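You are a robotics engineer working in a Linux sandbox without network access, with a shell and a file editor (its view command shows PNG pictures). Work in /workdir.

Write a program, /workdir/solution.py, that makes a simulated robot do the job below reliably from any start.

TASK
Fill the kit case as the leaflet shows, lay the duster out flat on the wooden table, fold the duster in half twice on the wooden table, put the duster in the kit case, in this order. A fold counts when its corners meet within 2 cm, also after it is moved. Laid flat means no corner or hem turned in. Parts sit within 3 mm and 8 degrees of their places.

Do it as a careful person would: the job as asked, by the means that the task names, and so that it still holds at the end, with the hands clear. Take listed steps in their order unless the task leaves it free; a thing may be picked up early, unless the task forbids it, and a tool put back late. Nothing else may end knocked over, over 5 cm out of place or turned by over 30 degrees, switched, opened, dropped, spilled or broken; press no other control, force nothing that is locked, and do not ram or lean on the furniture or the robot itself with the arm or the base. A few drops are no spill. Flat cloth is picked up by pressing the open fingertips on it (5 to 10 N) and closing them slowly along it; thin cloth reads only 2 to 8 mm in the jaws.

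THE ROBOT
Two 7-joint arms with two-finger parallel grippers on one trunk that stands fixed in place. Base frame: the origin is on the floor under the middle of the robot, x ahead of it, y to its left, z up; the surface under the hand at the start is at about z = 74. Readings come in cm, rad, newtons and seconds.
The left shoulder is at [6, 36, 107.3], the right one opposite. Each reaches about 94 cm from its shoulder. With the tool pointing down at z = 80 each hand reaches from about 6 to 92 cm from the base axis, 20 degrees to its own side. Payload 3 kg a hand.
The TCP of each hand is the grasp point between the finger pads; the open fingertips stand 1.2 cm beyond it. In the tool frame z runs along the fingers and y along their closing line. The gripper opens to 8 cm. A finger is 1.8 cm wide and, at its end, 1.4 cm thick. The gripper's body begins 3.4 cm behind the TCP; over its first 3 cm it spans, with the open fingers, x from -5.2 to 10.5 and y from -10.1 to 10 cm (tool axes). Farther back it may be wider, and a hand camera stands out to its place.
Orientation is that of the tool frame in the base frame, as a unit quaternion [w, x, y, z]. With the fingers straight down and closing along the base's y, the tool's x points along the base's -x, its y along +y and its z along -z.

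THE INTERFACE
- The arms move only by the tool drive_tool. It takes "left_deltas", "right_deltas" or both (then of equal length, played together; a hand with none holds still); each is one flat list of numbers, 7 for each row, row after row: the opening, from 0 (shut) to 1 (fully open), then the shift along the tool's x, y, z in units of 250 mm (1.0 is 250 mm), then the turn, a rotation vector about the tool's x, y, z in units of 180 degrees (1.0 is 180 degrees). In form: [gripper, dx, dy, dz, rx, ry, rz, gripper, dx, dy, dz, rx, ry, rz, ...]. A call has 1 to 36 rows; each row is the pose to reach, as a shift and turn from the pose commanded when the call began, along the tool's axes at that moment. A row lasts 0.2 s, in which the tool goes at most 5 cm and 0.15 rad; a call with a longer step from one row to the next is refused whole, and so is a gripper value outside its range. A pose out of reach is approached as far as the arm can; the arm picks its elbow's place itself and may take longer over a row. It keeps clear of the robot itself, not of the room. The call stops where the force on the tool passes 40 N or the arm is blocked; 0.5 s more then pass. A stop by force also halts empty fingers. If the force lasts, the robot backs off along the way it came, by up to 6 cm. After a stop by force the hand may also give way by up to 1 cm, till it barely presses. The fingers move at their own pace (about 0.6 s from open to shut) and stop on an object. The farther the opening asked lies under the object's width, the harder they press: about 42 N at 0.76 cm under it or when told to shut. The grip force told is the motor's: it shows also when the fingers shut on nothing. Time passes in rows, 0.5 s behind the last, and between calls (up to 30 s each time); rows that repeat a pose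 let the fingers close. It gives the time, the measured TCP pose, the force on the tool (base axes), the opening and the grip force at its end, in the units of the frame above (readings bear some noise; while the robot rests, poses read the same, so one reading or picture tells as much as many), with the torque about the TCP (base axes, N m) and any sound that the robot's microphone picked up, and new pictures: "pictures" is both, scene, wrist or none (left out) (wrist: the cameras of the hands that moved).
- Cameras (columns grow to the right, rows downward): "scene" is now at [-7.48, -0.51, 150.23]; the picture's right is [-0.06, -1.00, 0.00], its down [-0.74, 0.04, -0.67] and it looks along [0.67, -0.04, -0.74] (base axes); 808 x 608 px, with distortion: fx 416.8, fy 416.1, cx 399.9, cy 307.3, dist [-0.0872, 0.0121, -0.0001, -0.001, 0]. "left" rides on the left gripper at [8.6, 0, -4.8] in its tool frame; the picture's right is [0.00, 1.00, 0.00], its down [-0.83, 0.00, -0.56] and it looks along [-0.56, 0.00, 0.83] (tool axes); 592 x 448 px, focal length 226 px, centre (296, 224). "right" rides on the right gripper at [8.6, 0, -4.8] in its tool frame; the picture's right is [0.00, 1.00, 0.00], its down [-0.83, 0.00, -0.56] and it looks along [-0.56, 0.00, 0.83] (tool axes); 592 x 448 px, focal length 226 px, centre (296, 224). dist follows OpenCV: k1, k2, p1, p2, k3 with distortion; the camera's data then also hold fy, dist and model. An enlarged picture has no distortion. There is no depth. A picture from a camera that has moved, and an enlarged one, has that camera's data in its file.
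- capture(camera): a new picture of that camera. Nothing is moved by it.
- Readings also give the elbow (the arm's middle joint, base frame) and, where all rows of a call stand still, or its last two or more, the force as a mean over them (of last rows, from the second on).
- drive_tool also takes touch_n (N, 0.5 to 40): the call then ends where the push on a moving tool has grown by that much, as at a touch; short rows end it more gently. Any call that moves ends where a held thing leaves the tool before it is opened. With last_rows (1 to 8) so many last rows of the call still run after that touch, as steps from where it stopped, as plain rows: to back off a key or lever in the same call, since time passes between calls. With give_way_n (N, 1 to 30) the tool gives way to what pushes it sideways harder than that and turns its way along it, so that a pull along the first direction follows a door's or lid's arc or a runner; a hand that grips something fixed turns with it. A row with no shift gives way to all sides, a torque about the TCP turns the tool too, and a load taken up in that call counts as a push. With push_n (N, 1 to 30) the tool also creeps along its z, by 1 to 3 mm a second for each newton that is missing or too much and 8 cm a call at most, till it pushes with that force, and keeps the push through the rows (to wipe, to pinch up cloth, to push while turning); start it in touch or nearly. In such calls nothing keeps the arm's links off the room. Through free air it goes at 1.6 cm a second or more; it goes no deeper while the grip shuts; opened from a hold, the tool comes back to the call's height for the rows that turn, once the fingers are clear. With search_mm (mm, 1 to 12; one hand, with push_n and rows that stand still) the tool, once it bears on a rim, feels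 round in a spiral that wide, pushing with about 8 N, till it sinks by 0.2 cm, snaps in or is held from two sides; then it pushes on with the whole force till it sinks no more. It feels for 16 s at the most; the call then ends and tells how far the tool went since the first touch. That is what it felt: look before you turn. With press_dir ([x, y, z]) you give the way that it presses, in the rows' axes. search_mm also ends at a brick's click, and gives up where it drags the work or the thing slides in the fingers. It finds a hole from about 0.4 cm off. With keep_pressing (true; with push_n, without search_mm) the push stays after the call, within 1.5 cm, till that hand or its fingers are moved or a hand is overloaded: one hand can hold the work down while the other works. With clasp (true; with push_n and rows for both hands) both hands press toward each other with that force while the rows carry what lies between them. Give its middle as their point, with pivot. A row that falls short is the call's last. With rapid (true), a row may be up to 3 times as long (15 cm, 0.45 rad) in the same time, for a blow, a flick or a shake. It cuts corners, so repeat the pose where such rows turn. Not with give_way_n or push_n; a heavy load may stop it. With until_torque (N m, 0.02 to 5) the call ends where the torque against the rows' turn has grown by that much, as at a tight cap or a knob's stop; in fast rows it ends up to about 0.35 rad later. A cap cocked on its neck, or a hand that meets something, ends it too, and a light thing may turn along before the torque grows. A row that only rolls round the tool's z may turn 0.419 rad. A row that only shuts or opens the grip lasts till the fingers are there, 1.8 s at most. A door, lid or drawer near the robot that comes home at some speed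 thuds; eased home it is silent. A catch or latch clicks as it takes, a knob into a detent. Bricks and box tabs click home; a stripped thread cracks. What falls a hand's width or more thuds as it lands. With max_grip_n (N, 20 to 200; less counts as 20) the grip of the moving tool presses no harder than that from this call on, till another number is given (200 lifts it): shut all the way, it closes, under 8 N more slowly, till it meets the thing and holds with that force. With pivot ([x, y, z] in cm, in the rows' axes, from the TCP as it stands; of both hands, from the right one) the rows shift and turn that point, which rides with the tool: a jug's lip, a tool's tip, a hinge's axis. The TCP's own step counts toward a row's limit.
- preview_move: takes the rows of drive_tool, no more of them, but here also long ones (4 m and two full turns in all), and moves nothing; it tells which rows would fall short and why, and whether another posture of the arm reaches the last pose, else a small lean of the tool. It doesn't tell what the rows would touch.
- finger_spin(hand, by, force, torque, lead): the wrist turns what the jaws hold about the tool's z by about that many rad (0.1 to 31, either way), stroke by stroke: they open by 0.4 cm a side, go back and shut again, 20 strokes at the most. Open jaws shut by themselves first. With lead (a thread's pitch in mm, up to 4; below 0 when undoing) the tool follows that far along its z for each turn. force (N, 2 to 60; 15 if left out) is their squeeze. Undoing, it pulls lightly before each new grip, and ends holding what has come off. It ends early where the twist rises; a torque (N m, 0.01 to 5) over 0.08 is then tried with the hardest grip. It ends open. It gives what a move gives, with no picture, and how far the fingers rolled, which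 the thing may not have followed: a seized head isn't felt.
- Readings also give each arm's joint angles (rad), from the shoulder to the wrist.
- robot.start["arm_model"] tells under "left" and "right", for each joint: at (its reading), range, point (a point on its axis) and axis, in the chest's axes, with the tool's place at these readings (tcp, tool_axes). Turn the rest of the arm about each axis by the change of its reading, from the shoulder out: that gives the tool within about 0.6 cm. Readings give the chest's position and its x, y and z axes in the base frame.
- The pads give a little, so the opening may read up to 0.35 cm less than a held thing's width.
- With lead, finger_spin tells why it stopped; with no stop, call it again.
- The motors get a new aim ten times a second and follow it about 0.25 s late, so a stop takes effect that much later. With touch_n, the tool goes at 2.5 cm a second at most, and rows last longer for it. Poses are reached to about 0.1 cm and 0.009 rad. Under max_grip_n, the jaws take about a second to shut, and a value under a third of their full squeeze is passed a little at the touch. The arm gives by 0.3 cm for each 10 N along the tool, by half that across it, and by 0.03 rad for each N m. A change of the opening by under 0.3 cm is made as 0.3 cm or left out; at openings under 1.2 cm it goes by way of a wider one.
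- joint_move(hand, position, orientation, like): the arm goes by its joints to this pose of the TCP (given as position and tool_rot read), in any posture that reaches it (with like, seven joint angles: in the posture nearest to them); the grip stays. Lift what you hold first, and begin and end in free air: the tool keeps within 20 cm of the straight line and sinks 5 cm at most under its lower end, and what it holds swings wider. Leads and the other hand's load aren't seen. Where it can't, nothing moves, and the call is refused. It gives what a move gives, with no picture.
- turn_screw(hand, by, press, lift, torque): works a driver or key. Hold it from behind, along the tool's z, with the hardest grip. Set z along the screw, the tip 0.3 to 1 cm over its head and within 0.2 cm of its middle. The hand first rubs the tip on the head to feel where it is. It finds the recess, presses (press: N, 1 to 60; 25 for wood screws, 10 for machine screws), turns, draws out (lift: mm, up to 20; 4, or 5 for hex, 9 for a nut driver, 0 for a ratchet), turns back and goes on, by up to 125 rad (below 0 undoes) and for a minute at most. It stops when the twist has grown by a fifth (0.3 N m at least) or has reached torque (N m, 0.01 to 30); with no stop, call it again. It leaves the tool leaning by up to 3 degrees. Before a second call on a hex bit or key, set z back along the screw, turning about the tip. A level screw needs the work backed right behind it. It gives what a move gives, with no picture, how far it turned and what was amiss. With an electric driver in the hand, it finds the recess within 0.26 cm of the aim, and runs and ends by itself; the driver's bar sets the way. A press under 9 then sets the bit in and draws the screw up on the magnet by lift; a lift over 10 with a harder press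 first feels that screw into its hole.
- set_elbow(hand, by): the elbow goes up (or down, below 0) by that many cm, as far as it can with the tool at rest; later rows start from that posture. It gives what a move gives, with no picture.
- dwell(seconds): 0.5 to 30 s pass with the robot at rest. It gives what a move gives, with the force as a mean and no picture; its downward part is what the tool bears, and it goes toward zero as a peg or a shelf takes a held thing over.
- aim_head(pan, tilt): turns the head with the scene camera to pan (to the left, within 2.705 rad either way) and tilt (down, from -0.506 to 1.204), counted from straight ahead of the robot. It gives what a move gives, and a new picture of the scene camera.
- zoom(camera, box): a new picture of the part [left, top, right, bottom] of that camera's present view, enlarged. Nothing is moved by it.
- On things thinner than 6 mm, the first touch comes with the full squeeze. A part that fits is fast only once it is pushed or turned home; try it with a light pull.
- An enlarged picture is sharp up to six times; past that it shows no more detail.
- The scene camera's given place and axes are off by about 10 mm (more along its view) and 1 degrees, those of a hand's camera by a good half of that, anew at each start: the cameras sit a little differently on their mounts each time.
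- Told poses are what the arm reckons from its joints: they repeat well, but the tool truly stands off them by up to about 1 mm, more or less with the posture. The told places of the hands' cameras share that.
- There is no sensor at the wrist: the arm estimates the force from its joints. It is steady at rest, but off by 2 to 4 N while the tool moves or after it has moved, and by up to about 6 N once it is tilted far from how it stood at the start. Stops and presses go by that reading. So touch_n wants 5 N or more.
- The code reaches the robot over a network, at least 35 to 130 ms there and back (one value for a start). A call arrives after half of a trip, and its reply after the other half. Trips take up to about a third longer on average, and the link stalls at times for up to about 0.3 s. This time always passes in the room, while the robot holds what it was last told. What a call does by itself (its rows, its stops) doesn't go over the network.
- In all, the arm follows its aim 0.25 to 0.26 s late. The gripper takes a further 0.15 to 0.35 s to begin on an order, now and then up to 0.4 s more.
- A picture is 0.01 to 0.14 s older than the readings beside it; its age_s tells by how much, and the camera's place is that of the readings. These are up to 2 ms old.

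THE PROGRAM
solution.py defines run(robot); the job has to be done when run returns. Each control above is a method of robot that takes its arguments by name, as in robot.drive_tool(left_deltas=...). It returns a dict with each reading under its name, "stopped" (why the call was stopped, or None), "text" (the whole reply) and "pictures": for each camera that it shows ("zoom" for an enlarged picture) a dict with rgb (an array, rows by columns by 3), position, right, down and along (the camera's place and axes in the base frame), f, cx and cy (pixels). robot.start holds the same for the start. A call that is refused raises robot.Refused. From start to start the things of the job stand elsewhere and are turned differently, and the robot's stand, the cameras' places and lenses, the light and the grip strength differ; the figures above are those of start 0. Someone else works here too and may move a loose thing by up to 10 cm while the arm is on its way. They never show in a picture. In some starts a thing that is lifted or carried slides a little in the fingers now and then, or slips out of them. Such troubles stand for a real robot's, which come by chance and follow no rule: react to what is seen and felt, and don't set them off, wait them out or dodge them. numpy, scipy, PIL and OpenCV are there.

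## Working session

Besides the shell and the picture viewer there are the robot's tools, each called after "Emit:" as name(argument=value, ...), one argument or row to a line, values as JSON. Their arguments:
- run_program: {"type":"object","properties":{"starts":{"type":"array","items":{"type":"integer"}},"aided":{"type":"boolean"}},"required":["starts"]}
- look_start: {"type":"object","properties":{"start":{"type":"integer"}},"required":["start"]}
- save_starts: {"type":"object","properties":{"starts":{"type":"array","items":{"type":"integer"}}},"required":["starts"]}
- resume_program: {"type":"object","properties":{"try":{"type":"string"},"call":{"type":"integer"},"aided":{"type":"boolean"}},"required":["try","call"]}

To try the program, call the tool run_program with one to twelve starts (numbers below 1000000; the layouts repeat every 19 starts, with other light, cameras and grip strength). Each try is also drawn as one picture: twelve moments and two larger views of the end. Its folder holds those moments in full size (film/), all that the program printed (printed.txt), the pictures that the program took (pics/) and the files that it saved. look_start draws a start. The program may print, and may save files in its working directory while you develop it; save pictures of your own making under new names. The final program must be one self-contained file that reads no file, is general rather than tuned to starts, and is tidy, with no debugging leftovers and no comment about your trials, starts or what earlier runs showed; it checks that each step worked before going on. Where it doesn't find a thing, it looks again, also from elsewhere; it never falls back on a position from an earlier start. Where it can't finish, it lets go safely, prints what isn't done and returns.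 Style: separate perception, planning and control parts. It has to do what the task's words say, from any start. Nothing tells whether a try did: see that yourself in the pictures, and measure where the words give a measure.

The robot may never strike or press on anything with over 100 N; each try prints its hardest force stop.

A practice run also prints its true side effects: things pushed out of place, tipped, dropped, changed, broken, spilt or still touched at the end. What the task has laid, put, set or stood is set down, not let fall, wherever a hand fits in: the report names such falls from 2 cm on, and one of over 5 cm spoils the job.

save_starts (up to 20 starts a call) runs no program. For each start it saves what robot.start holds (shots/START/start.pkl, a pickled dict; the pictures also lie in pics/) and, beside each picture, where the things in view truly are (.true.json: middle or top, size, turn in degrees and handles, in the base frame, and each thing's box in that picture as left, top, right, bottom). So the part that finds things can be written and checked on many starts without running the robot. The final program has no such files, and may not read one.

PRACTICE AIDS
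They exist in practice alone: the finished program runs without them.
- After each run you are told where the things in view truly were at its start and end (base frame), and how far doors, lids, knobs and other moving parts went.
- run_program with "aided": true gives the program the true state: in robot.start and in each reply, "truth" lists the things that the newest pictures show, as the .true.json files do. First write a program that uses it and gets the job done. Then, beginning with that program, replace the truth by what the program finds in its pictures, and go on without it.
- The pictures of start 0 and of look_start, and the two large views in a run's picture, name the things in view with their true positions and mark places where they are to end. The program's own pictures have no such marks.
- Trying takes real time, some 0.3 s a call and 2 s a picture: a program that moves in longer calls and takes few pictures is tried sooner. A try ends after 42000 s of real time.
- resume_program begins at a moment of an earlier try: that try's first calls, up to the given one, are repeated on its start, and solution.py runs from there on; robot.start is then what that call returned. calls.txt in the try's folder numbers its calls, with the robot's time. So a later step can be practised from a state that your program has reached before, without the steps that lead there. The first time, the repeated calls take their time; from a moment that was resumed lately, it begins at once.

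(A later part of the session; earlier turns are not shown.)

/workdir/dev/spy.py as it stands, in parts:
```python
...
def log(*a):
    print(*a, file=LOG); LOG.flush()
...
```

```bash
cd /workdir; grep -E "^[A-Z]|push_n" runs/079_start192/log.txt | grep -v ^LOOK | sed "s/'press_dir.*]} /} /" | cut -c1-170
```

```text
START call 5 [[65.0, -16.4, 74.1], [64.2, 16.9, 75.0], [30.5, 16.7, 74.4], [33.6, -15.0, 75.3]] 47.8 75.3 [8.01, 8.01]
CORNER 3 3 right [ 0. 16.  0.]
   #13 t=657.4 r5 {'push_n': 7.0, } r [ 32.97 -15.73  75.59] a=[ 0 16  0] F=[-1 -2  5] w=0.0 e=-4 STOP in row 5 (right hand): the force on the tool passed its limit at 51
DOWN 1 call 15 [[65.0, -16.4, 74.1], [64.2, 16.9, 75.0], [30.5, 16.7, 74.4], [31.6, -16.8, 74.6]] 47.8 75.0 [8.01, 0.0]
UP call 17 [[65.0, -16.4, 74.1], [64.2, 16.9, 75.0], [30.5, 16.7, 74.4], [32.8, -15.7, 76.0]] 47.8 76.0 [8.01, 0.0]
   #24 t=666.8 r5 {'push_n': 7.0, } r [ 32.85 -15.73  75.61] a=[ 0 16  0] F=[ 0 -2  1] w=0.0 e=-4 STOP in row 5 (right hand): the force on the tool passed its limit at 46
DOWN 10 call 26 [[65.0, -16.4, 74.1], [64.2, 16.9, 75.0], [30.5, 16.7, 74.4], [31.6, -16.8, 74.6]] 47.8 75.0 [8.01, 0.0]
UP call 28 [[65.0, -16.4, 74.1], [64.2, 16.9, 75.0], [30.5, 16.7, 74.4], [32.7, -15.8, 76.0]] 47.8 76.0 [8.01, 0.0]
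CORNER 1 1 left [0. 0. 0.]
   #38 t=691.5 r5 {'push_n': 7.0, } l [63.06 16.17 75.37] a=[0 0 0] F=[0 1 8] w=0.0 e=6 
DOWN 1 call 40 [[65.0, -16.4, 74.1], [64.3, 17.2, 74.1], [30.5, 16.7, 74.4], [32.7, -15.8, 76.0]] 47.8 76.0 [0.0, 0.0]
UP call 42 [[65.0, -16.4, 74.1], [64.2, 17.0, 74.9], [30.5, 16.7, 74.4], [32.7, -15.8, 76.0]] 47.8 76.0 [0.0, 0.0]
   #49 t=700.6 r5 {'push_n': 7.0, } l [63.11 16.25 75.36] a=[0 0 0] F=[-1  0  8] w=0.0 e=6 
DOWN 10 call 51 [[65.3, -16.0, 74.1], [64.6, 17.6, 74.1], [30.7, 16.9, 74.4], [33.0, -15.5, 76.0]] 47.7 76.0 [0.0, 0.0]
UP call 53 [[65.3, -16.0, 74.1], [64.5, 17.4, 74.9], [30.7, 16.9, 74.5], [33.0, -15.5, 76.0]] 47.7 76.0 [0.0, 0.0]
```

```bash
cd /workdir
python3 - <<'EOF'
import glob,re,numpy as np
Z=[]
for f in sorted(glob.glob('runs/0[5-7]*/log.txt')):
    seen=set()
    for l in open(f):
        m=re.match(r'LOOK (\d+) smooth t (\S+) .* area (\d+) short (\S+) \((\[\[.*\]\])',l)
        if m and int(m[3])>1070 and float(m[4])<1.0:
            c=np.array(eval(m[5])); Z.append([*(c[:,2]-74.1),float(m[4]),float(m[2])])
Z=np.array(Z); print(len(Z)); print('mean',Z[:,:4].mean(0).round(2)); print('>0.7',(Z[:,:4]>0.7).mean(0).round(2))
print(np.corrcoef(Z[:,:4].max(1),Z[:,4])[0,1], np.corrcoef(Z[:,:4].max(1),Z[:,5])[0,1]); print(Z[np.argsort(Z[:,4])].round(1)[::2])
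EOF
```

```text
63
mean [0.17 0.26 0.3  0.21]
>0.7 [0.05 0.19 0.19 0.14]
0.21756364484522875 0.2779009720037059
[[5.000e-01 0.000e+00 0.000e+00 1.000e-01 2.000e-01 1.928e+02]
 [0.000e+00 0.000e+00 3.000e-01 0.000e+00 2.000e-01 3.904e+02]
 [0.000e+00 0.000e+00 0.000e+00 0.000e+00 3.000e-01 1.888e+02]
 [0.000e+00 0.000e+00 2.000e-01 0.000e+00 3.000e-01 4.096e+02]
 [0.000e+00 0.000e+00 4.000e-01 8.000e-01 3.000e-01 6.329e+02]
 [0.000e+00 3.000e-01 0.000e+00 1.300e+00 3.000e-01 8.945e+02]
 [2.000e-01 4.000e-01 1.100e+00 0.000e+00 3.000e-01 6.455e+02]
 [0.000e+00 0.000e+00 0.000e+00 0.000e+00 3.000e-01 1.763e+02]
 [6.000e-01 0.000e+00 3.000e-01 0.000e+00 3.000e-01 6.111e+02]
 [0.000e+00 0.000e+00 1.000e-01 0.000e+00 3.000e-01 4.739e+02]
 [4.000e-01 0.000e+00 6.000e-01 0.000e+00 4.000e-01 3.928e+02]
 [5.000e-01 2.000e-01 2.000e-01 5.000e-01 4.000e-01 2.300e+02]
 [1.000e-01 0.000e+00 3.000e-01 0.000e+00 4.000e-01 4.587e+02]
 [1.000e-01 0.000e+00 0.000e+00 0.000e+00 4.000e-01 7.846e+02]
 [1.000e+00 1.200e+00 0.000e+00 0.000e+00 4.000e-01 8.203e+02]
 [0.000e+00 0.000e+00 2.000e-01 5.000e-01 4.000e-01 1.931e+02]
 [0.000e+00 0.000e+00 0.000e+00 0.000e+00 5.000e-01 4.737e+02]
 [3.000e-01 0.000e+00 1.200e+00 0.000e+00 5.000e-01 2.517e+02]
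 [4.000e-01 0.000e+00 1.100e+00 3.000e-01 5.000e-01 3.598e+02]
 [1.000e-01 3.000e-01 0.000e+00 0.000e+00 5.000e-01 8.032e+02]
 [0.000e+00 5.000e-01 1.000e-01 4.000e-01 5.000e-01 2.246e+02]
 [1.000e-01 0.000e+00 0.000e+00 1.200e+00 6.000e-01 8.110e+02]
 [1.000e-01 6.000e-01 1.000e-01 0.000e+00 6.000e-01 9.839e+02]
 [0.000e+00 0.000e+00 2.000e-01 2.000e-01 7.000e-01 2.848e+02]
 [0.000e+00 0.000e+00 0.000e+00 7.000e-01 7.000e-01 3.157e+02]
 [3.000e-01 1.000e-01 8.000e-01 0.000e+00 7.000e-01 7.543e+02]
 [3.000e-01 0.000e+00 1.300e+00 0.000e+00 8.000e-01 8.471e+02]
 [0.000e+00 0.000e+00 0.000e+00 0.000e+00 8.000e-01 7.611e+02]
 [3.000e-01 1.300e+00 5.000e-01 0.000e+00 8.000e-01 6.568e+02]
 [0.000e+00 0.000e+00 9.000e-01 0.000e+00 9.000e-01 2.034e+02]
 [2.000e-01 7.000e-01 3.000e-01 1.000e-01 9.000e-01 9.611e+02]
 [0.000e+00 0.000e+00 8.000e-01 0.000e+00 9.000e-01 3.789e+02]]
```

```bash
cd /workdir; cat src/n_kit.py src/i_plan_kit.py
```

```text
class KitWork:
    """Stands the parts in their sockets, in the order of the leaflet's steps."""
    GRIP_FORCE = 25
    FOUND, SURE = 0.4, 0.58          # matches from which a part is looked at closely, and no longer sought

    def __init__(self, place):
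        self.place, self.arms, self.eyes, self.table = place, place.arms, place.eyes, place.table
        self.loose, self.seated = {}, []
        self.failed = []             # grasps that didn't bring up their part
        self.grip = None             # the part in the hand and the hand's pose, when it was taken

    def planner(self, kind=None):
        """A planner for the table as it was last seen; the arm keeps clear of all but the part of this kind."""
        planner = KitPlanner(self.table, self.place.case, list(self.loose.values()), self.seated, self.failed)
        self.arms.obstacles = planner.obstacles(kind)
        return planner

    def empty_sockets(self):
        return [kind.name for kind in KINDS if kind not in self.seated]

    # ---- looking

    def find_parts(self, thorough):
        """Looks from one side after another till the case and the loose parts are found."""
        best = {kind: (None, self.FOUND) for kind in KINDS if kind not in self.seated}
        measured = False
        for picture in self.place.case_views():
            measured = measured or self.place.remeasure_case(picture, self.empty_sockets())
            for kind, lying in itertools.product(best, (False, True)):
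                if best[kind][1] < self.SURE or thorough:
                    found = find_part(picture.above_fingers(), kind, self.table, self.place.case, lying)
                    best[kind] = max(best[kind], found, key=lambda pair: pair[1])
            if measured and not thorough and all(match > self.SURE for _, match in best.values()):
                break
        if not measured:
            raise Unfinished("the kit case can't be found again")
        self.loose = {kind: part for kind, (part, _) in best.items() if part}

    def look_closely(self, expected):
        """The part as an enlarged picture shows it near where it is expected, and its match."""
        return find_near(self.eyes.enlarge("right", self.eyes.look("right"), expected.corners(), 1.5), expected)

    def aim(self, plan):
        """Takes the open hand above the part; returns the plan corrected by a close look, or None."""
        for _ in range(3):
            if not (plan and self.place.hop(climb(self.table, plan.grasp, EXIT)[-1], plan.opening)):
                break
            part, match = self.look_closely(plan.part)
            if match < (self.FOUND if part.tilt < 45 else 0.25):
                break
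            self.loose[part.kind] = part
            planner = self.planner(part.kind)
            if planner.allows(plan.corrected(part)):
                return plan.corrected(part)
            plan = planner.transfer(part) if plan.in_socket else planner.best_transfer(
                part, planner.grasps(part), [plan.goal])[1]
        return None

    # ---- taking and letting go

    def follow(self, poses, **options):
        return self.arms.move(*({"right": pose} for pose in poses), **options)

    def held(self):
        """The part in the hand, where it should be now."""
        part, pose = self.grip
        return part.carried(pose, self.arms.pose("right"))

    def holds(self):
        return self.arms.opening["right"] == 0 and self.arms.width("right") > 1.0

    def withdraw(self):
        return self.follow(climb(self.table, self.arms.pose("right"), EXIT), pace=1.6)

    def take(self, plan):
        """Comes down on the part, grips it and lifts it clear of the others; True if the hand holds it."""
        arms, way = self.arms, climb(self.table, plan.grasp, EXIT)[::-1]
        if self.follow(way, pace=2.0):
            self.follow([plan.grasp], pace=0.5, touch_n=8)
        if dist(arms.pose("right").position, plan.grasp.position) < 1.0:
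            arms.jaws(["right"], 0.0, max_grip_n=self.GRIP_FORCE)
            if abs(arms.width("right") - plan.width) < 0.5:
                self.grip = plan.part.gripped(arms.pose("right")), arms.pose("right")
                self.withdraw()
                return self.holds()
            arms.jaws(["right"], plan.opening)
        self.failed.append(plan.grasp)
        self.withdraw()
        return False

    def let_go(self):
        self.arms.jaws(["right"], min(self.arms.width("right") + 0.9, FULL_OPENING))
        self.grip = None
        self.withdraw()

    # ---- putting down

    def hover(self, goal):
        """Brings the held part above its goal; True if it is still in the hand there."""
        return self.place.hop(self.held().bring(self.arms.pose("right"), goal).shifted(UP * 7.1)) and self.holds()

    def lower(self, goal, floor):
        """Lowers the held part toward its goal, from a little above `floor` on by touch."""
        put = self.held().bring(self.arms.pose("right"), goal)
        self.follow([put.shifted(UP * (floor + 2.2 - goal.foot[2]))], pace=1.5)
        self.follow([put.shifted(UP * -0.6)], pace=0.25, touch_n=6)

    def push(self, force, **options):
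        now = self.arms.poses(["right"])
        self.arms.send([now] * 6, [{"right": 0.0}] * 6, push_n=force, press_dir=(-UP @ now["right"].axes).tolist(),
                       **options)

    def insert(self, goal):
        """Puts the held part in its socket, and pushes it home; False if it doesn't go in."""
        planner, empty = self.planner(goal.kind), self.empty_sockets()
        if not self.hover(goal):
            return False
        picture = self.eyes.enlarge("right", self.eyes.look("right"), self.place.case.rack_corners(), 0.8)
        case = refine_case(picture, self.place.case, empty)
        if not case or dist(case.middle, self.place.case.middle) > 0.8:
            return False
        self.place.case = case
        goal = self.planner(goal.kind).seat(goal.kind, bearing(goal.axes[:, 0]) - planner.case.yaw)
        self.lower(goal, RACK_Z)
        if self.held().foot[2] > RACK_Z - 0.2:
            self.push(8, search_mm=4)
        for force in (12, 30):
            if SOCKET_Z + 0.12 < self.held().foot[2] < RACK_Z - 0.2:
                self.push(force)
        if self.held().foot[2] > RACK_Z - 0.7:
            self.withdraw()
            return False
        self.let_go()
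        return self.press_home(goal)

    def press_home(self, part):
        """Feels for the top of a part in its socket, and presses on it if it stands proud; True if it is home."""
        arms = self.arms
        home = Pose(part.place([0, 0, part.kind.height + FINGERTIP]), arms.pose("right").yaw)
        if not self.follow([home.shifted(UP * 3.2)], pace=2.0, opening=0.0):
            return False
        self.follow([home.shifted(UP * -0.5)], pace=0.25, touch_n=6)
        for force in (15, 30):
            if 0.2 < arms.pose("right").position[2] - home.position[2] < 2.0:
                self.push(force)
        proud = arms.pose("right").position[2] - home.position[2]
        self.withdraw()
        return abs(proud) < 0.3

    def set_down(self, goal):
        """Stands the held part on the table."""
        if self.hover(goal):
            self.lower(goal, TABLE_Z)
            self.let_go()

    def set_aside(self):
        """Stands the held part on a spare spot."""
        planner = self.planner(self.held().kind)
        plan = planner.best_transfer(self.held(), [(0.0, self.arms.pose("right"))], planner.spare_goals(self.held()))[1]
        if plan:
            self.set_down(plan.goal)

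    # ---- the whole

    def fit(self, kind):
        """Gets one part into its socket."""
        thorough = False
        for _ in range(8):
            self.planner()
            self.find_parts(thorough)
            part, planner = self.loose.get(kind), self.planner()
            plan = self.aim(planner.transfer(part) or planner.make_way_for(part)) if part else None
            thorough = not plan
            if not (plan and self.take(plan)):
                continue
            if not plan.in_socket:
                self.set_down(plan.goal)
            elif self.insert(plan.goal):
                self.seated.append(kind)
                del self.loose[kind]
                return
            if self.holds():
                self.set_aside()
            if self.holds():
                break
        raise Unfinished(f"the {kind.name} is not in its socket")

    def run(self):
        self.place.make_room_for("right")
        for kind in KINDS:
            self.fit(kind)


EXIT = 9.5                           # how far a part is lifted, to clear the others


def part_solid(part):
    if part.kind.round and part.tilt < 10:
        return Post(part.foot, part.kind.half[0], part.foot[2] + part.kind.height)
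    return Solid.box(part.middle, [*part.kind.half, part.kind.height / 2], part.axes)


def climb(table, pose, up):
    """Poses that lead up from a pose, and away from the wall as far as the window sill needs."""
    poses = []
    for height in np.linspace(0, up, max(int(np.ceil(up / 3.2)), 1) + 1)[1:]:
        _, y, z = pose.shifted(UP * height).place(HAND_BODY).T
        nearest = y[z > SILL_HEIGHTS[0] - 1].min(initial=np.inf)
        poses.append(pose.shifted([0, max(table.right + SILL_DEPTH + 1 - nearest, 0), height]))
    return poses


class Transfer:
    """A plan to take a part with the hand at `grasp`, and to bring it to `goal`."""
    MARGIN = 1.8                     # how much wider than the part the fingers come down on it

    def __init__(self, part, grasp, goal=None):
        self.part, self.grasp, self.goal = part, grasp, goal
        self.in_socket = goal is not None and goal.tilt < 45 and goal.foot[2] > TRAY_Z + 0.5
        self.width = part.width(grasp.axes[:, 1])
        off_centre = abs(grasp.axes[:, 1] @ np.cross(part.axes[:, 2], np.cross(grasp.position - part.foot,
                                                                               part.axes[:, 2])))
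        self.opening = min(self.width + self.MARGIN + 2 * off_centre, FULL_OPENING)

    def corrected(self, part):
        """The same plan for the part where it really is."""
        return Transfer(part, self.part.bring(self.grasp, part), self.goal)


class KitPlanner:
    """Works out how the right hand takes a part and brings it to its socket."""
    PITCHES = (0, -8, -15, -22, -30, -38, 10, 20, 32, 44)
    ROOMY = 1.6                      # more clearance than this is of no further use

    def __init__(self, table, case, loose, seated, failed):
        self.table, self.case, self.loose, self.failed = table, case, loose, failed
        self.parts = loose + [self.seat(kind) for kind in seated]

    def seat(self, kind, turn=0.0):
        """The part as it stands in its socket."""
        return Part(kind, self.case.socket(kind.name, SOCKET_Z), about(UP, self.case.yaw + turn))

    def seats(self, kind):
        return [self.seat(kind, turn) for turn in range(0, 360, 30 if kind.round else 180)]

    def obstacles(self, kind=None):
        return fixtures(self.table) + case_solids(self.case) + [
            part_solid(part) for part in self.parts if part.kind is not kind]

    def cost(self, obstacles, pose, opening):
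        """How awkward it is to come down to a pose; infinite if the hand doesn't fit."""
        if not (reaches("right", pose) and reaches("right", pose.shifted(UP * EXIT))):
            return np.inf
        room = min(clearance(obstacles, pose, opening), self.ROOMY)
        for higher in climb(self.table, pose, EXIT) if room > 0.25 else ():
            _, aside, up = higher.position - pose.position
            room = min(room, clearance(obstacles, higher, opening), 0.9 + up / 4 - aside)
        tried = sum(dist(pose.position, other.position) < 1 and dist(pose.axes, other.axes) < 0.1
                    for other in self.failed)
        return np.inf if room < 0.25 else 3 * (self.ROOMY - room) ** 2 + strain("right", pose) + 4 * tried

    def allows(self, plan):
        return self.cost(self.obstacles(plan.part.kind), plan.grasp, plan.opening) < np.inf

    def grasp_choices(self, part):
        """For each way of holding a standing part, (cost, pose) of the grasps that give it."""
        kind, yaw = part.kind, bearing(part.axes[:, 0])
        rolls = (0,) if 46 < dist(part.foot[:2], SHOULDER["right"][:2]) < 74 else (0, -9, 9)
        for pitch, height in itertools.product(self.PITCHES, kind.grips):
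            site, cost = part.place([0, 0, height]), abs(pitch) / 25 + (height - kind.grips[0]) / 3
            lean = np.radians(pitch)
            if (kind.height - height) * np.cos(lean) + 0.8 * abs(np.sin(lean)) > 3.05:
                continue
            elif kind.round:
                yield [(cost + abs(roll) / 4, Pose(site, turn, pitch, roll))
                       for turn in range(0, 360, 15) for roll in rolls]
            else:
                for (more, skew), flip in itertools.product(((0, 90), (0.5, 0), (2, 72), (2, 108)), (0, 180)):
                    yield [(cost + more, Pose(site, yaw + skew + flip, pitch))]

    def lying_choices(self, part):
        """The same for a part that lies. A hand that leans toward its top can stand it up."""
        kind, yaw = part.kind, bearing(part.axes[:, 2])
        heights = (kind.height - 1.2, kind.height - 2.4, kind.height / 2)
        for pitch, height, flip in itertools.product((0, -20, 20, 32, 44), heights, (0, 180)):
            site = part.place([0, 0, height])
            aside = np.cross(UP, part.axes[:, 2]) * (FULL_OPENING - Transfer.MARGIN - 2 * kind.half[0]) / 2
            poses = [(abs(skew) / 9 + abs(shift) + abs(roll) / 6,
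                      Pose(site + aside * shift, yaw + flip + skew, pitch, roll))
                     for skew, shift, roll in ((0, 0, 0), (-18, 0, 0), (18, 0, 0), (0, -1, 0), (0, 1, 0),
                                               *itertools.product([0], (-1, 1), (-12, 12) if kind.round else ()))]
            yield [(cost + abs(pitch) / 50, max(pose, resting(pose, 5.0, self.case.floor(site) + 0.2),
                                                key=lambda pose: pose.position[2])) for cost, pose in poses]

    def grasps(self, part):
        """(cost, pose) of the best grasp for each way in which the hand can hold the part."""
        obstacles = self.obstacles(part.kind)
        best = (min(((cost + self.cost(obstacles, pose, Transfer(part, pose).opening), pose)
                     for cost, pose in choices), key=lambda choice: choice[0])
                for choices in (self.lying_choices if part.tilt > 45 else self.grasp_choices)(part))
        return [(cost, pose) for cost, pose in best if cost < np.inf]

    def spare_goals(self, part, lying=False):
        """The part at each free spot beside the case, in the attitudes in which it may be left there."""
        kind = part.kind
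        spots = [self.case.place([x, CASE_HALF[1] + y], TABLE_Z) for x, y in ((0, 9), (-7, 9), (0, 15), (-7, 17))]
        spots = [spot for spot in spots
                 if all(dist(spot[:2], other.middle[:2]) > 7 for other in self.loose if other.kind is not kind)]
        if lying:
            turned = [part.turned(about(UP, yaw - bearing(part.axes[:, 2])), part.middle) for yaw in (0, 30)]
            return [goal.shifted(spot + UP * (part.middle[2] - self.case.floor(part.middle)) - goal.middle)
                    for goal in turned for spot in spots[2:]]
        return [goal.shifted(spot - goal.foot) for goal in self.seats(kind) for spot in spots]

    def best_transfer(self, part, grasps, goals):
        """(cost, plan) of the least awkward transfer to one of the goals."""
        obstacles, best = self.obstacles(part.kind), (np.inf, None)
        for (cost, grasp), goal in itertools.product(sorted(grasps, key=lambda choice: choice[0]), goals):
            if part.gripped(grasp).axes[:, 2] @ -grasp.axes[:, 2] < 0.3 and goal.tilt < 45:
                continue             # the hand would have to lie level
            plan, put = Transfer(part, grasp, goal), part.gripped(grasp).bring(grasp, goal)
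            cost += abs(wrist_turn("right", put) - wrist_turn("right", grasp)) / 400
            if cost < best[0]:
                best = min(best, (cost + self.cost(obstacles, put, plan.width + 0.8), plan), key=lambda pair: pair[0])
        return best

    def transfer(self, part):
        """The plan that brings the part to its socket, or else to a spot where it is easier to take."""
        grasps = self.grasps(part)
        cost, plan = self.best_transfer(part, grasps, self.seats(part.kind) if part.tilt < 45 else [])
        other_cost, other = self.best_transfer(part, grasps, self.spare_goals(part) if cost > 5 else [])
        if other_cost + 3 < cost:
            return other
        return plan or self.best_transfer(part, grasps, self.spare_goals(part, True) if part.tilt > 45 else [])[1]

    def make_way_for(self, part):
        """The plan that takes the nearest neighbour of a part that is hemmed in to a spare spot, or None."""
        neighbours = cheapest((dist(other.middle, part.middle), other) for other in self.loose if other is not part)
        return next(filter(None, (self.best_transfer(other, self.grasps(other), self.spare_goals(other))[1]
                                  for other in neighbours if dist(other.middle, part.middle) < 16)), None)
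```

```bash
cd /workdir; cat src/f_parts.py dev/kit.py; grep -v "^   #" runs/077_start191/log.txt | cut -c1-220 | tail -22; cat runs/077_start191/printed.txt | tail -3
```

```text
class Kind:
    """A part of the kit: its size, the heights at which it may be taken, and its bands of colour.

    A band is (colour, lower height, upper height, half width); the part is sought by the first.
    """

    def __init__(self, name, half, height, grips, bands):
        self.name, self.half, self.height, self.grips, self.bands = name, np.array(half), height, grips, bands
        self.round = half[0] == half[1]

    def section(self, half_width):
        """Points round a band, and the outward normals there."""
        if self.round:
            normals = np.array([at(heading(angle), 0) for angle in range(0, 360, 12)])
            return normals * half_width, normals
        normals = np.repeat([at(heading(angle), 0) for angle in range(0, 360, 90)], 7, axis=0)
        along = np.cross(UP, normals) * np.tile(np.linspace(-0.97, 0.97, 7), 4)[:, None]
        return (normals + along) * [half_width, self.half[1], 0], normals


# In the order of the leaflet's steps.
KINDS = [Kind("bottle", (1.55, 1.55), 8.6, (5.8, 6.2),
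              [("red", 6.65, 8.45, 0.87), ("red", 4.8, 5.8, 1.55), ("white", 0.0, 4.8, 1.55)]),
         Kind("tube", (1.2, 1.2), 8.6, (6.0, 7.4),
              [("green", 5.25, 8.4, 1.22), ("white", 0.55, 5.25, 1.2), ("green", 0.0, 0.55, 1.2)]),
         Kind("tin", (1.85, 1.85), 5.6, (4.4, 5.0),
              [("yellow", 3.05, 5.6, 1.87), ("white", 0.65, 3.05, 1.85), ("yellow", 0.0, 0.65, 1.85)]),
         Kind("brush", (0.95, 0.95), 7.6, (4.7, 5.2),
              [("black", 0.0, 4.75, 0.92), (None, 5.75, 7.15, 0.88)]),
         Kind("cartridge", (2.9, 0.85), 6.6, (4.6, 5.7),
              [("orange", 0.1, 6.4, 2.9)])]


class Part:
    """A part, with the place of its foot and its axes; the last of them runs from its foot to its top."""

    def __init__(self, kind, foot, axes):
        self.kind, self.foot, self.axes = kind, np.array(foot, float), axes
        self.tilt = float(np.degrees(np.arccos(np.clip(axes[2, 2], -1, 1))))
        self.middle = self.place([0, 0, kind.height / 2])

    def place(self, local):
        return self.foot + np.asarray(local, float) @ self.axes.T

    def corners(self):
        (x, y), height = self.kind.half, self.kind.height
        return self.place(list(itertools.product((-x, x), (-y, y), (0, height))))

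    def width(self, way):
        return 2 * self.kind.half[0] if self.kind.round else float(np.ptp(self.corners() @ way))

    def shifted(self, shift):
        return Part(self.kind, self.foot + shift, self.axes)

    def turned(self, turn, pivot):
        return Part(self.kind, pivot + turn @ (self.foot - pivot), turn @ self.axes)

    def gripped(self, pose):
        """The part as it lies between the pads when the hand has closed on it."""
        closing, axis = pose.axes[:, 1], self.axes[:, 2]
        part = self.turned(about(np.cross(closing, axis), np.degrees(np.arcsin(closing @ axis))), pose.position)
        return part.shifted(closing * (closing @ (pose.position - part.foot)))

    def carried(self, before, after):
        """The part after the hand that holds it has gone from one pose to another."""
        return self.turned(after.axes @ before.axes.T, before.position).shifted(after.position - before.position)

    def bring(self, pose, goal):
        """The pose to which the hand that holds the part must go to bring it to `goal`."""
        turn = goal.axes @ self.axes.T
        return Pose.from_axes(goal.foot + turn @ (pose.position - self.foot), turn @ pose.axes)

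    def edges(self, eye):
        """For each band, points on its outline as seen from `eye` and normals that point out of it."""
        eye, outlines = (eye - self.foot) @ self.axes, []
        for _, low, high, half_width in self.kind.bands:
            ring, out = self.kind.section(half_width)
            facing = ((eye - ring) * out).sum(1) / np.linalg.norm((eye - ring)[:, :2], axis=1)
            pieces = []
            for z, way, is_end in ((low, -1, low < 0.2), (high, 1, high > self.kind.height - 0.5)):
                far = is_end and (eye[2] - z) * way > 0
                shown = facing < 0.1 if far else facing > 0.15
                pieces.append((ring[shown] + UP * z, np.cross(UP, out[shown]), out[shown] if far else way * UP))
            heights = np.outer(np.arange(low + 0.35, high - 0.2, 0.45), UP)
            aside = unit(np.cross(UP, eye))
            if self.kind.round:
                toward = min(half_width / np.linalg.norm(eye[:2]), 0.9)
                ring = half_width * (np.outer([-1, 1], aside) * np.sqrt(1 - toward ** 2) + at(unit(eye[:2]), 0) * toward)
            angles = ring @ aside / ((eye - ring)[:, :2] @ unit(eye[:2]))
            pieces += [(ring[angles.argmin()] + heights, UP, -aside), (ring[angles.argmax()] + heights, UP, aside)]
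            points, tangents, outward = (np.vstack([np.broadcast_to(piece[k], piece[0].shape) for piece in pieces])
                                         for k in range(3))
            normals = np.cross(tangents, points - eye)
            normals *= (np.sign((normals * outward).sum(1)) / np.linalg.norm(normals, axis=1))[:, None]
            outlines.append((self.place(points), normals @ self.axes.T))
        return outlines


# For each colour: its hues in glare and in shade, and how far off a hue no longer counts.
COLOURS = {"red": ((0.8, -0.14), (1.4, -0.1), 0.35), "green": ((-0.3, -0.33), (-0.8, -0.7), 0.4),
           "yellow": ((0.23, -0.8), (0.27, -2.5), 0.38), "orange": ((0.54, -0.42), (0.78, -1.1), 0.28),
           "white": ((0.04, -0.1), (0.11, -0.17), 0.22)}


def likeness(rgb, colour):
    """How like a colour the pixels are, from 0 to 1."""
    if colour == "black":
        return np.clip(np.log(70 / (brightness(rgb) + 1)) / 0.8, 0, 1)
    pale, deep, reach = (np.float32(value) for value in COLOURS[colour])
    off, way = hues(rgb) - pale, deep - pale
    off -= np.clip(off @ way / (way @ way), 0, 1)[..., None] * way
    return np.clip(1.2 * (1 - np.linalg.norm(off, axis=-1) / reach), 0, 1)


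def colour_match(picture, part, shifts):
    """For each shift of the part, how well the edges of its bands part their colours from others."""
    steps = []
    for (colour, low, high, _), (points, normals) in zip(part.kind.bands, part.edges(picture.position)):
        if colour and high - low > 1:
            inside, outside = (picture.project(points + normals * out + shifts[:, None]) for out in (-0.28, 0.3))
            steps.append((likeness(picture.sample(inside), colour) - likeness(picture.sample(outside), colour))
                         * picture.shows(outside))
    return np.hstack(steps).mean(1)


def best_match(picture, parts, shifts):
    """The part that matches the picture best after one of the shifts, and its match."""
    matches = np.array([colour_match(picture, part, shifts) for part in parts])
    which, shift = np.unravel_index(matches.argmax(), matches.shape)
    return parts[which].shifted(shifts[shift]), float(matches.max())


def grid(step, *spans):
    """All sums of multiples of `step` along the spans, which reach both ways."""
    lines = [np.outer(np.arange(-int(length / step), int(length / step) + 1) * step, unit(span))
             for span in spans for length in [np.linalg.norm(span)]]
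    return np.array([sum(shifts) for shifts in itertools.product(*lines)])


def fit_part(picture, part, turn):
    """The part, slid on its floor and turned by about `turn` degrees at most, so that its edges fit the picture."""
    for reach in (0.4, 0.25, 0.15):
        points, normals = (np.vstack(arrays) for arrays in zip(*part.edges(picture.position)))
        pixels, across, scale, strength = trace_edges(picture, picture.rgb, points, normals, reach, signed=False)
        local = (points - part.foot) @ part.axes

        def moved(q):
            return part.turned(about(UP, q[2] * turn), part.middle).shifted(at(q / 2, 0))

        def misfit(q):
            off = ((picture.project(moved(q).place(local)) - pixels) * across).sum(1) / scale
            return np.r_[off * np.clip(strength / 8, 0, 1) / (reach / 4), q]

        part = moved(optimize.least_squares(misfit, np.zeros(3), loss="cauchy").x)
    return part


def attitudes(kind, lying):
    """The part at the origin, in the attitudes in which it may rest there."""
    if not lying:
        return [Part(kind, np.zeros(3), about(UP, yaw)) for yaw in range(0, 1 if kind.round else 180, 10)]
    parts = [Part(kind, np.zeros(3), about(UP, yaw) @ about([1, 0, 0], 90)) for yaw in range(0, 360, 12)]
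    return [part.shifted(UP * kind.half[1] - part.place([0, 0, np.mean(kind.bands[0][1:3])])) for part in parts]


def find_near(picture, expected, reach=1.5):
    """The part on its floor within `reach` cm of where it is expected, and how well it matches."""
    turn = 0 if expected.kind.round and expected.tilt < 45 else 15
    parts = [expected.turned(about(UP, angle), expected.middle) for angle in range(-turn, turn + 1, 5)]
    part, match = best_match(picture, parts, grid(0.2, (reach, 0, 0), (0, reach, 0)))
    return fit_part(picture, part, turn / 2), match


def find_part(picture, kind, table, case, lying=False):
    """The best match for a part that stands or lies on the table or in the tray, and how good it is."""
    colour, low, high, half_width = kind.bands[0]
    if colour == "black":
        picture = picture.painted(case.dark_things(), WOOD / 2)
    z = TABLE_Z + (kind.half[1] if lying else (low + high) / 2)
    plan = Plan(picture, (table.front, table.right), (table.back, table.left), z, 0.3)
    like = np.float32(likeness(plan.rgb, colour) * (plan.seen & ~table.hidden(picture.position, plan.places, z)))
    blobs = cv2.GaussianBlur(like, (0, 0), max(2.2, 1.2 * half_width)) - cv2.GaussianBlur(like, (0, 0), 12)
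    peaks = (blobs == ndimage.maximum_filter(blobs, 13)) & (blobs > 0.025)
    found = [(None, 0.0)]
    for place in plan.places[peaks][np.argsort(-blobs[peaks])[:6]]:
        on_rack = picture.on_level(picture.project(at(place, z)), z + RACK_Z - TABLE_Z)
        place = on_rack if case.floor(on_rack) == RACK_Z else place
        parts = [part.shifted(at(place, case.floor(place))) for part in attitudes(kind, lying)]
        found.append(best_match(picture, parts, grid(0.3, (2.7, 0, 0), (0, 2.7, 0))))
    part, match = max(found, key=lambda pair: pair[1])
    return find_near(picture, part, 0.3) if part else (None, 0.0)
NAMES = dict(bottle='contact fluid bottle', tube='swab tube', tin='polish tin', brush='dust brush', cartridge='cleaning cartridge')
SHOTS = []
def told(kind):
    t = TRUTH.get(NAMES[kind.name]); return t and (t['centre'], t['yaw'], t['tilt'])
def off(part):
    t = TRUTH.get(NAMES[part.kind.name]); return t and ((part.middle - t['centre']).round(2).tolist(), t['tilt'], 0 if part.kind.round else round(wrap(bearing(part.axes[:, 0]) - t['yaw'], 180), 1))
def shot(tag, kind, picture, arms, **more):
    SHOTS.append(dict(tag=tag, kind=kind and kind.name, picture=raw(picture), pose=(arms.pose('right').position, arms.pose('right').axes), width=arms.width('right'), truth=copy.deepcopy(TRUTH), call=arms.robot.n, **more))
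class LoggedPlace(Workplace):
    def case_views(s):
        for p in super().case_views(): shot('over', None, p, s.arms); yield p
    def remeasure_case(s, picture, empty):
        ok = super().remeasure_case(picture, empty); t = TRUTH.get('kit case'); log('CASE', ok, s.case.middle, round(s.case.yaw, 1), t and (t['centre'], t['yaw'] + 90)); return ok
    def hop(s, goal, opening=None):
        ok = super().hop(goal, opening)
        if not ok: log('HOPFAIL', goal.position, goal.angles, s.arms.stopped)
        return ok
class LoggedKit(KitWork):
    def find_parts(s, thorough):
        n = len(SHOTS); super().find_parts(thorough); log('PARTS', len(SHOTS) - n, 'views', 't', s.arms.readings['time'], 'call', s.arms.robot.n, {k.name: (p.foot[:2].round(1).tolist(), round(p.tilt), off(p)) for k, p in s.loose.items()})
    def look_closely(s, expected):
        pic = s.eyes.enlarge("right", s.eyes.look("right"), expected.corners(), 1.5); part, match = find_near(pic, expected)
        shot('close', expected.kind, pic, s.arms, expect=(expected.foot, expected.axes)); log('CLOSE', expected.kind.name, round(match, 2), 'moved', (part.foot - expected.foot).round(2), 'err', off(part)); return part, match
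    def aim(s, plan):
        log('PLAN', plan and (plan.part.kind.name, plan.grasp.position.round(1).tolist(), plan.grasp.angles.round().tolist(), plan.part.bring(plan.grasp, plan.goal).angles.round().tolist(), plan.in_socket)); return super().aim(plan)
    def snap(s, tag):
        if not s.grip: return
        h = s.held(); shot(tag, h.kind, s.eyes.look('right'), s.arms, expect=(h.foot, h.axes)); log(tag.upper(), h.kind.name, s.arms.width('right'), off(h))
    def take(s, plan):
        ok = super().take(plan); log('TAKE', ok, plan.part.kind.name, s.arms.width('right'), round(plan.width, 2)); TRUTH and s.snap('lifted'); return ok
    def hover(s, goal):
        ok = super().hover(goal); TRUTH and s.snap('held'); return ok
    def lower(s, goal, floor):
        super().lower(goal, floor); log('DOWN', goal.kind.name, (s.held().foot - goal.foot).round(2), s.arms.force('right'))
    def push(s, force, **o):
        super().push(force, **o); log('PUSH', force, o, s.held().foot.round(2) if s.grip else s.arms.pose('right').position, s.arms.force('right'))
    def insert(s, goal):
        ok = super().insert(goal); log('INSERT', ok, goal.kind.name, s.place.case.socket(goal.kind.name)[:2], told(goal.kind)); return ok
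    def set_aside(s):
        log('ASIDE'); return super().set_aside()
def keep_shots(place):
    keep('shots', dict(shots=SHOTS, table=vars(place.table), case=(*place.case.middle, place.case.yaw), mount=place.eyes.mount))
CASE True [ 54.75 -44.15] -0.3 ([54.8, -44.1, 76.0], 0.0)
PARTS 2 views t 250.2 call 160 {'cartridge': ([51.3, -66.7], 90, ([0.2, -0.35, 0.05], 90, -0.4))}
PLAN None
CASE True [ 54.73 -44.16] -0.3 ([54.8, -44.1, 76.0], 0.0)
PARTS 5 views t 272.5 call 176 {'cartridge': ([57.3, -67.2], 90, ([-0.25, 0.2, 0.05], 90, 1.8))}
PLAN None
CASE True [ 54.75 -44.14] -0.3 ([54.8, -44.1, 76.0], 0.0)
PARTS 5 views t 292.5 call 192 {'cartridge': ([50.7, -66.1], 90, ([-0.31, 0.28, 0.05], 90, 1.7))}
PLAN None
CASE True [ 54.77 -44.13] -0.3 ([54.8, -44.1, 76.0], 0.0)
PARTS 5 views t 313.2 call 208 {'cartridge': ([50.9, -66.3], 90, ([-0.12, 0.14, 0.05], 90, 1.9))}
PLAN None
CASE True [ 54.74 -44.15] -0.3 ([54.8, -44.1, 76.0], 0.0)
PARTS 5 views t 334.7 call 225 {'cartridge': ([57.3, -67.2], 90, ([-0.25, 0.19, 0.05], 90, 2.2))}
PLAN None
CASE True [ 54.76 -44.16] -0.3 ([54.8, -44.1, 76.0], 0.0)
PARTS 5 views t 355.2 call 241 {'cartridge': ([57.3, -67.3], 90, ([-0.23, 0.05, 0.05], 90, 1.4))}
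PLAN None
CASE True [ 54.75 -44.18] -0.3 ([54.8, -44.1, 76.0], 0.0)
PARTS 5 views t 375.2 call 257 {'cartridge': ([50.8, -66.2], 90, ([-0.28, 0.18, 0.05], 90, 1.6))}
PLAN None
END 375.2
Not done: filling the kit case, folding the duster and putting it in the case (the cartridge is not in its socket).
```

```bash
cd /workdir; awk '/^INSERT True brush/{f=1} f{print} /^PLAN None/{if(f)exit}' runs/077_start191/log.txt | sed "s/'press_dir.*]} /} /" | cut -c1-230; echo; grep -E "^(TAKE|LIFTED|HELD|INSERT|DOWN|PUSH|HOPFAIL|CLOSE|PLAN \()" runs/077_start190/log.txt | cut -c1-150 | head -40;  echo; grep -E "^(TAKE|LIFTED|HELD|INSERT|DOWN|PUSH|HOPFAIL|CLOSE|PLAN \()" runs/077_start205/log.txt | cut -c1-150 | sed -n 7,32p
```

```text
INSERT True brush [ 65.97 -48.66] ([66.0, -48.6, 79.2], 34.0, 0)
   #139 t=220.5 r25  r [ 60.73 -50.11 108.94] a=[-90   5   0] F=[ 0 -1 -1] w=7.99 e=0 
CASE True [ 54.76 -44.14] -0.3 ([54.8, -44.1, 76.0], 0.0)
PARTS 1 views t 220.5 call 141 {'cartridge': ([63.3, -66.8], 0, ([-0.14, -0.11, 0.0], 0, -0.3))}
PLAN ('cartridge', [63.3, -66.8, 79.7], [258.0, -8.0, 0.0], [90.0, -8.0, 0.0], np.True_)
   #143 t=224.2 r7  r [ 63.29 -65.04  89.2 ] a=[-102   -8    0] F=[ 1 -2  0] w=7.58 e=0 
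CLOSE cartridge 0.86 moved [ 0.02 -0.    0.  ] err ([-0.12, -0.12, 0.0], 0, 0.2)
   #146 t=226.0 r5  r [ 63.26 -66.75  82.78] a=[-102   -8    0] F=[0 0 1] w=7.58 e=0 
   #147 t=227.9 r7 {'touch_n': 8} r [ 63.39 -66.82  79.8 ] a=[-102   -8    0] F=[ 0 -2  0] w=7.58 e=1 
   #148 t=230.2 r1 {'max_grip_n': 25} r [ 63.28 -66.77  79.77] a=[-102   -8    0] F=[ 0 -2 -1] w=5.81 e=1 
   #149 t=231.8 r7  r [ 63.36 -65.62  88.13] a=[-102   -8    0] F=[-2 -1 -1] w=5.21 e=0 STOP in row 6 (right hand): the held thing left the tool; the commanded pose is now the measured one
TAKE True cartridge 5.21 5.8
LIFTED cartridge 5.21 ([8.97, 1.23, 10.76], 91, 87.2)
   #152 t=238.7 r31  r [ 65.92 -52.69  88.27] a=[89 -8  0] F=[ 0 -2  0] w=0.0 e=-8 
HELD cartridge 0.0 ([11.61, 14.26, 11.0], 90, -80.4)
INSERT False cartridge [ 65.95 -52.6 ] ([54.3, -66.9, 74.8], -100.0, 90)
   #155 t=245.0 r28  r [ 60.68 -50.1  109.01] a=[-90   5   0] F=[-1 -1 -1] w=7.99 e=0 
CASE True [ 54.75 -44.15] -0.3 ([54.8, -44.1, 76.0], 0.0)
   #159 t=250.2 r13  r [ 51.71 -55.21 108.96] a=[0 5 0] F=[ 0 -2  0] w=7.99 e=1 
PARTS 2 views t 250.2 call 160 {'cartridge': ([51.3, -66.7], 90, ([0.2, -0.35, 0.05], 90, -0.4))}
PLAN None

PLAN ('bottle', [50.7, -57.1, 79.8], [270.0, -22.0, 0.0], [60.0, -22.0, -0.0], np.True_)
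CLOSE bottle 0.88 moved [-0.15  0.11  0.  ] err ([-0.09, -0.04, 0.0], 0, 0)
TAKE True bottle 3.1 3.1
LIFTED bottle 3.1 ([0.05, -0.1, 0.05], 0, 0)
HELD bottle 3.1 ([0.07, 0.03, 0.07], 0, 0)
DOWN bottle [ 0.06  0.   -0.03] [-0.6 -0.6 -0.1]
INSERT True bottle [ 66.29 -25.76] ([66.3, -25.8, 79.7], 148.0, 0)
PLAN ('tube', [69.3, -50.8, 81.4], [255.0, 0.0, 0.0], [75.0, 0.0, 0.0], np.True_)
CLOSE tube 0.85 moved [-0.2   0.05  0.  ] err ([-0.08, -0.14, 0.0], 0, 0)
TAKE False tube 0.0 2.4
LIFTED tube 0.0 ([-0.14, -0.18, 6.47], 0, 0)
PLAN ('tube', [69.3, -50.8, 81.4], [255.0, 0.0, 0.0], [75.0, 0.0, 0.0], np.True_)
CLOSE tube 0.83 moved [-0.19  0.07  0.  ] err ([-0.09, -0.09, 0.0], 0, 0)
TAKE True tube 2.45 2.4
LIFTED tube 2.45 ([-0.08, -0.16, 0.01], 0, 0)
HELD tube 2.45 ([0.03, 0.06, 0.04], 0, 0)
DOWN tube [ 0.1  -0.04 -0.01] [-0.7  0.3 -0.9]
INSERT True tube [ 66.26 -29.88] ([66.3, -29.9, 79.7], -172.0, 0)
PLAN ('tin', [42.4, -56.3, 79.0], [270.0, -22.0, 0.0], [60.0, -22.0, 0.0], np.True_)
CLOSE tin 0.8 moved [-0.2   0.25  0.  ] err ([-0.05, -0.03, 0.0], 0, 0)
TAKE False tin 5.47 3.7
PLAN ('tin', [48.4, -59.5, 78.4], [270.0, -30.0, 0.0], [0.0, -30.0, -0.0], np.False_)
CLOSE tin 0.82 moved [-0.11  0.12  0.  ] err ([-0.09, 0.01, 0.0], 0, 0)
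TAKE False tin 0.94 3.7
LIFTED tin 0.94 ([-0.01, -0.26, 6.42], 0, 0)
PLAN ('tin', [48.4, -59.4, 78.4], [270.0, -30.0, 0.0], [0.0, -30.0, -0.0], np.False_)
CLOSE tin 0.83 moved [-0.23  0.14  0.  ] err ([-0.15, -0.03, 0.0], 0, 0)
TAKE True tin 3.74 3.7
LIFTED tin 3.74 ([-0.01, -0.1, 0.04], 0, 0)
HELD tin 3.74 ([-0.0, -0.09, 0.08], 0, 0)
DOWN tin [ 0.07 -0.06  0.03] [ 0.4 -1.5  1.7]
PLAN ('tin', [47.5, -6.6, 79.0], [120.0, -8.0, 0.0], [90.0, -8.0, 0.0], np.True_)
CLOSE tin 0.81 moved [0.34 0.3  0.  ] err ([0.07, 0.06, 0.0], 0, 0)
TAKE True tin 3.78 3.7
LIFTED tin 3.78 ([0.0, 0.03, -0.04], 0, 0)
HELD tin 3.78 ([-0.01, -0.01, 0.06], 0, 0)
DOWN tin [ 0.02 -0.04 -0.  ] [-1.   0.4 -1.1]
INSERT True tin [ 66.33 -34.3 ] ([66.3, -34.3, 78.2], 154.0, 0)
PLAN ('brush', [64.6, -53.3, 79.2], [285.0, 0.0, 0.0], [75.0, 0.0, 0.0], np.True_)
CLOSE brush 0.76 moved [-0.13 -0.04  0.  ] err ([-0.01, -0.25, 0.0], 0, 0)

INSERT True bottle [ 56.29 -25.83] ([56.3, -25.7, 79.7], 96.0, 0)
PLAN ('tube', [64.3, -39.8, 81.4], [45.0, 0.0, 0.0], [75.0, 0.0, 0.0], np.True_)
CLOSE tube 0.87 moved [-0.06  0.12  0.  ] err ([0.05, -0.08, 0.0], 0, 0)
TAKE True tube 1.9 2.4
LIFTED tube 1.9 ([1.93, -1.94, 9.66], 36, 0)
HELD tube 0.0 ([-13.32, 2.81, 11.56], 90, 0)
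INSERT False tube [ 56.25 -29.94] ([69.5, -32.7, 75.2], 15.0, 90)
PLAN ('tube', [71.3, -32.0, 75.7], [285.0, 32.0, 0.0], [180.0, 32.0, 0.0], False)
CLOSE tube 0.88 moved [0.   0.06 0.  ] err ([-0.02, 0.25, 0.0], 90, 0)
TAKE True tube 2.31 2.4
LIFTED tube 2.31 ([-0.08, 0.44, -0.02], 90, 0)
HELD tube 2.31 ([0.45, 0.01, 0.0], 90, 0)
DOWN tube [-0.04 -0.06 -0.02] [-2.2  0.9  2.9]
PLAN ('tube', [41.0, -6.3, 75.7], [1.0, 44.0, 0.0], [-0.0, -46.0, -0.0], np.False_)
CLOSE tube 0.93 moved [-0.14  0.05  0.  ] err ([0.15, 0.0, 0.0], 90, 0)
TAKE True tube 2.38 2.4
LIFTED tube 2.38 ([0.15, 0.03, 0.01], 90, 0)
HELD tube 2.38 ([0.04, 0.02, 0.12], 1, 0)
DOWN tube [-0.11 -0.13  3.21] [-2.9 -1.1  1.5]
PLAN ('tube', [40.3, -18.3, 75.6], [34.0, 20.0, 0.0], [180.0, 20.0, 0.0], False)
CLOSE tube 0.93 moved [-0.09 -0.07  0.  ] err ([-0.15, -0.23, 0.0], 90, 0)
TAKE True tube 2.31 2.4
LIFTED tube 2.31 ([-0.13, -0.17, -0.04], 90, 0)
HOPFAIL [38.03 -6.23 82.75] [-180.     19.87    0.01] stopped in row 23 (right hand): the held thing left the tool; the commanded pose is now the meas
HELD tube 0.51 ([0.87, -0.2, 18.31], 90, 0)
PLAN ('tube', [39.4, -7.9, 75.6], [159.0, -20.0, 0.0], [150.0, 70.0, -0.0], np.False_)
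```

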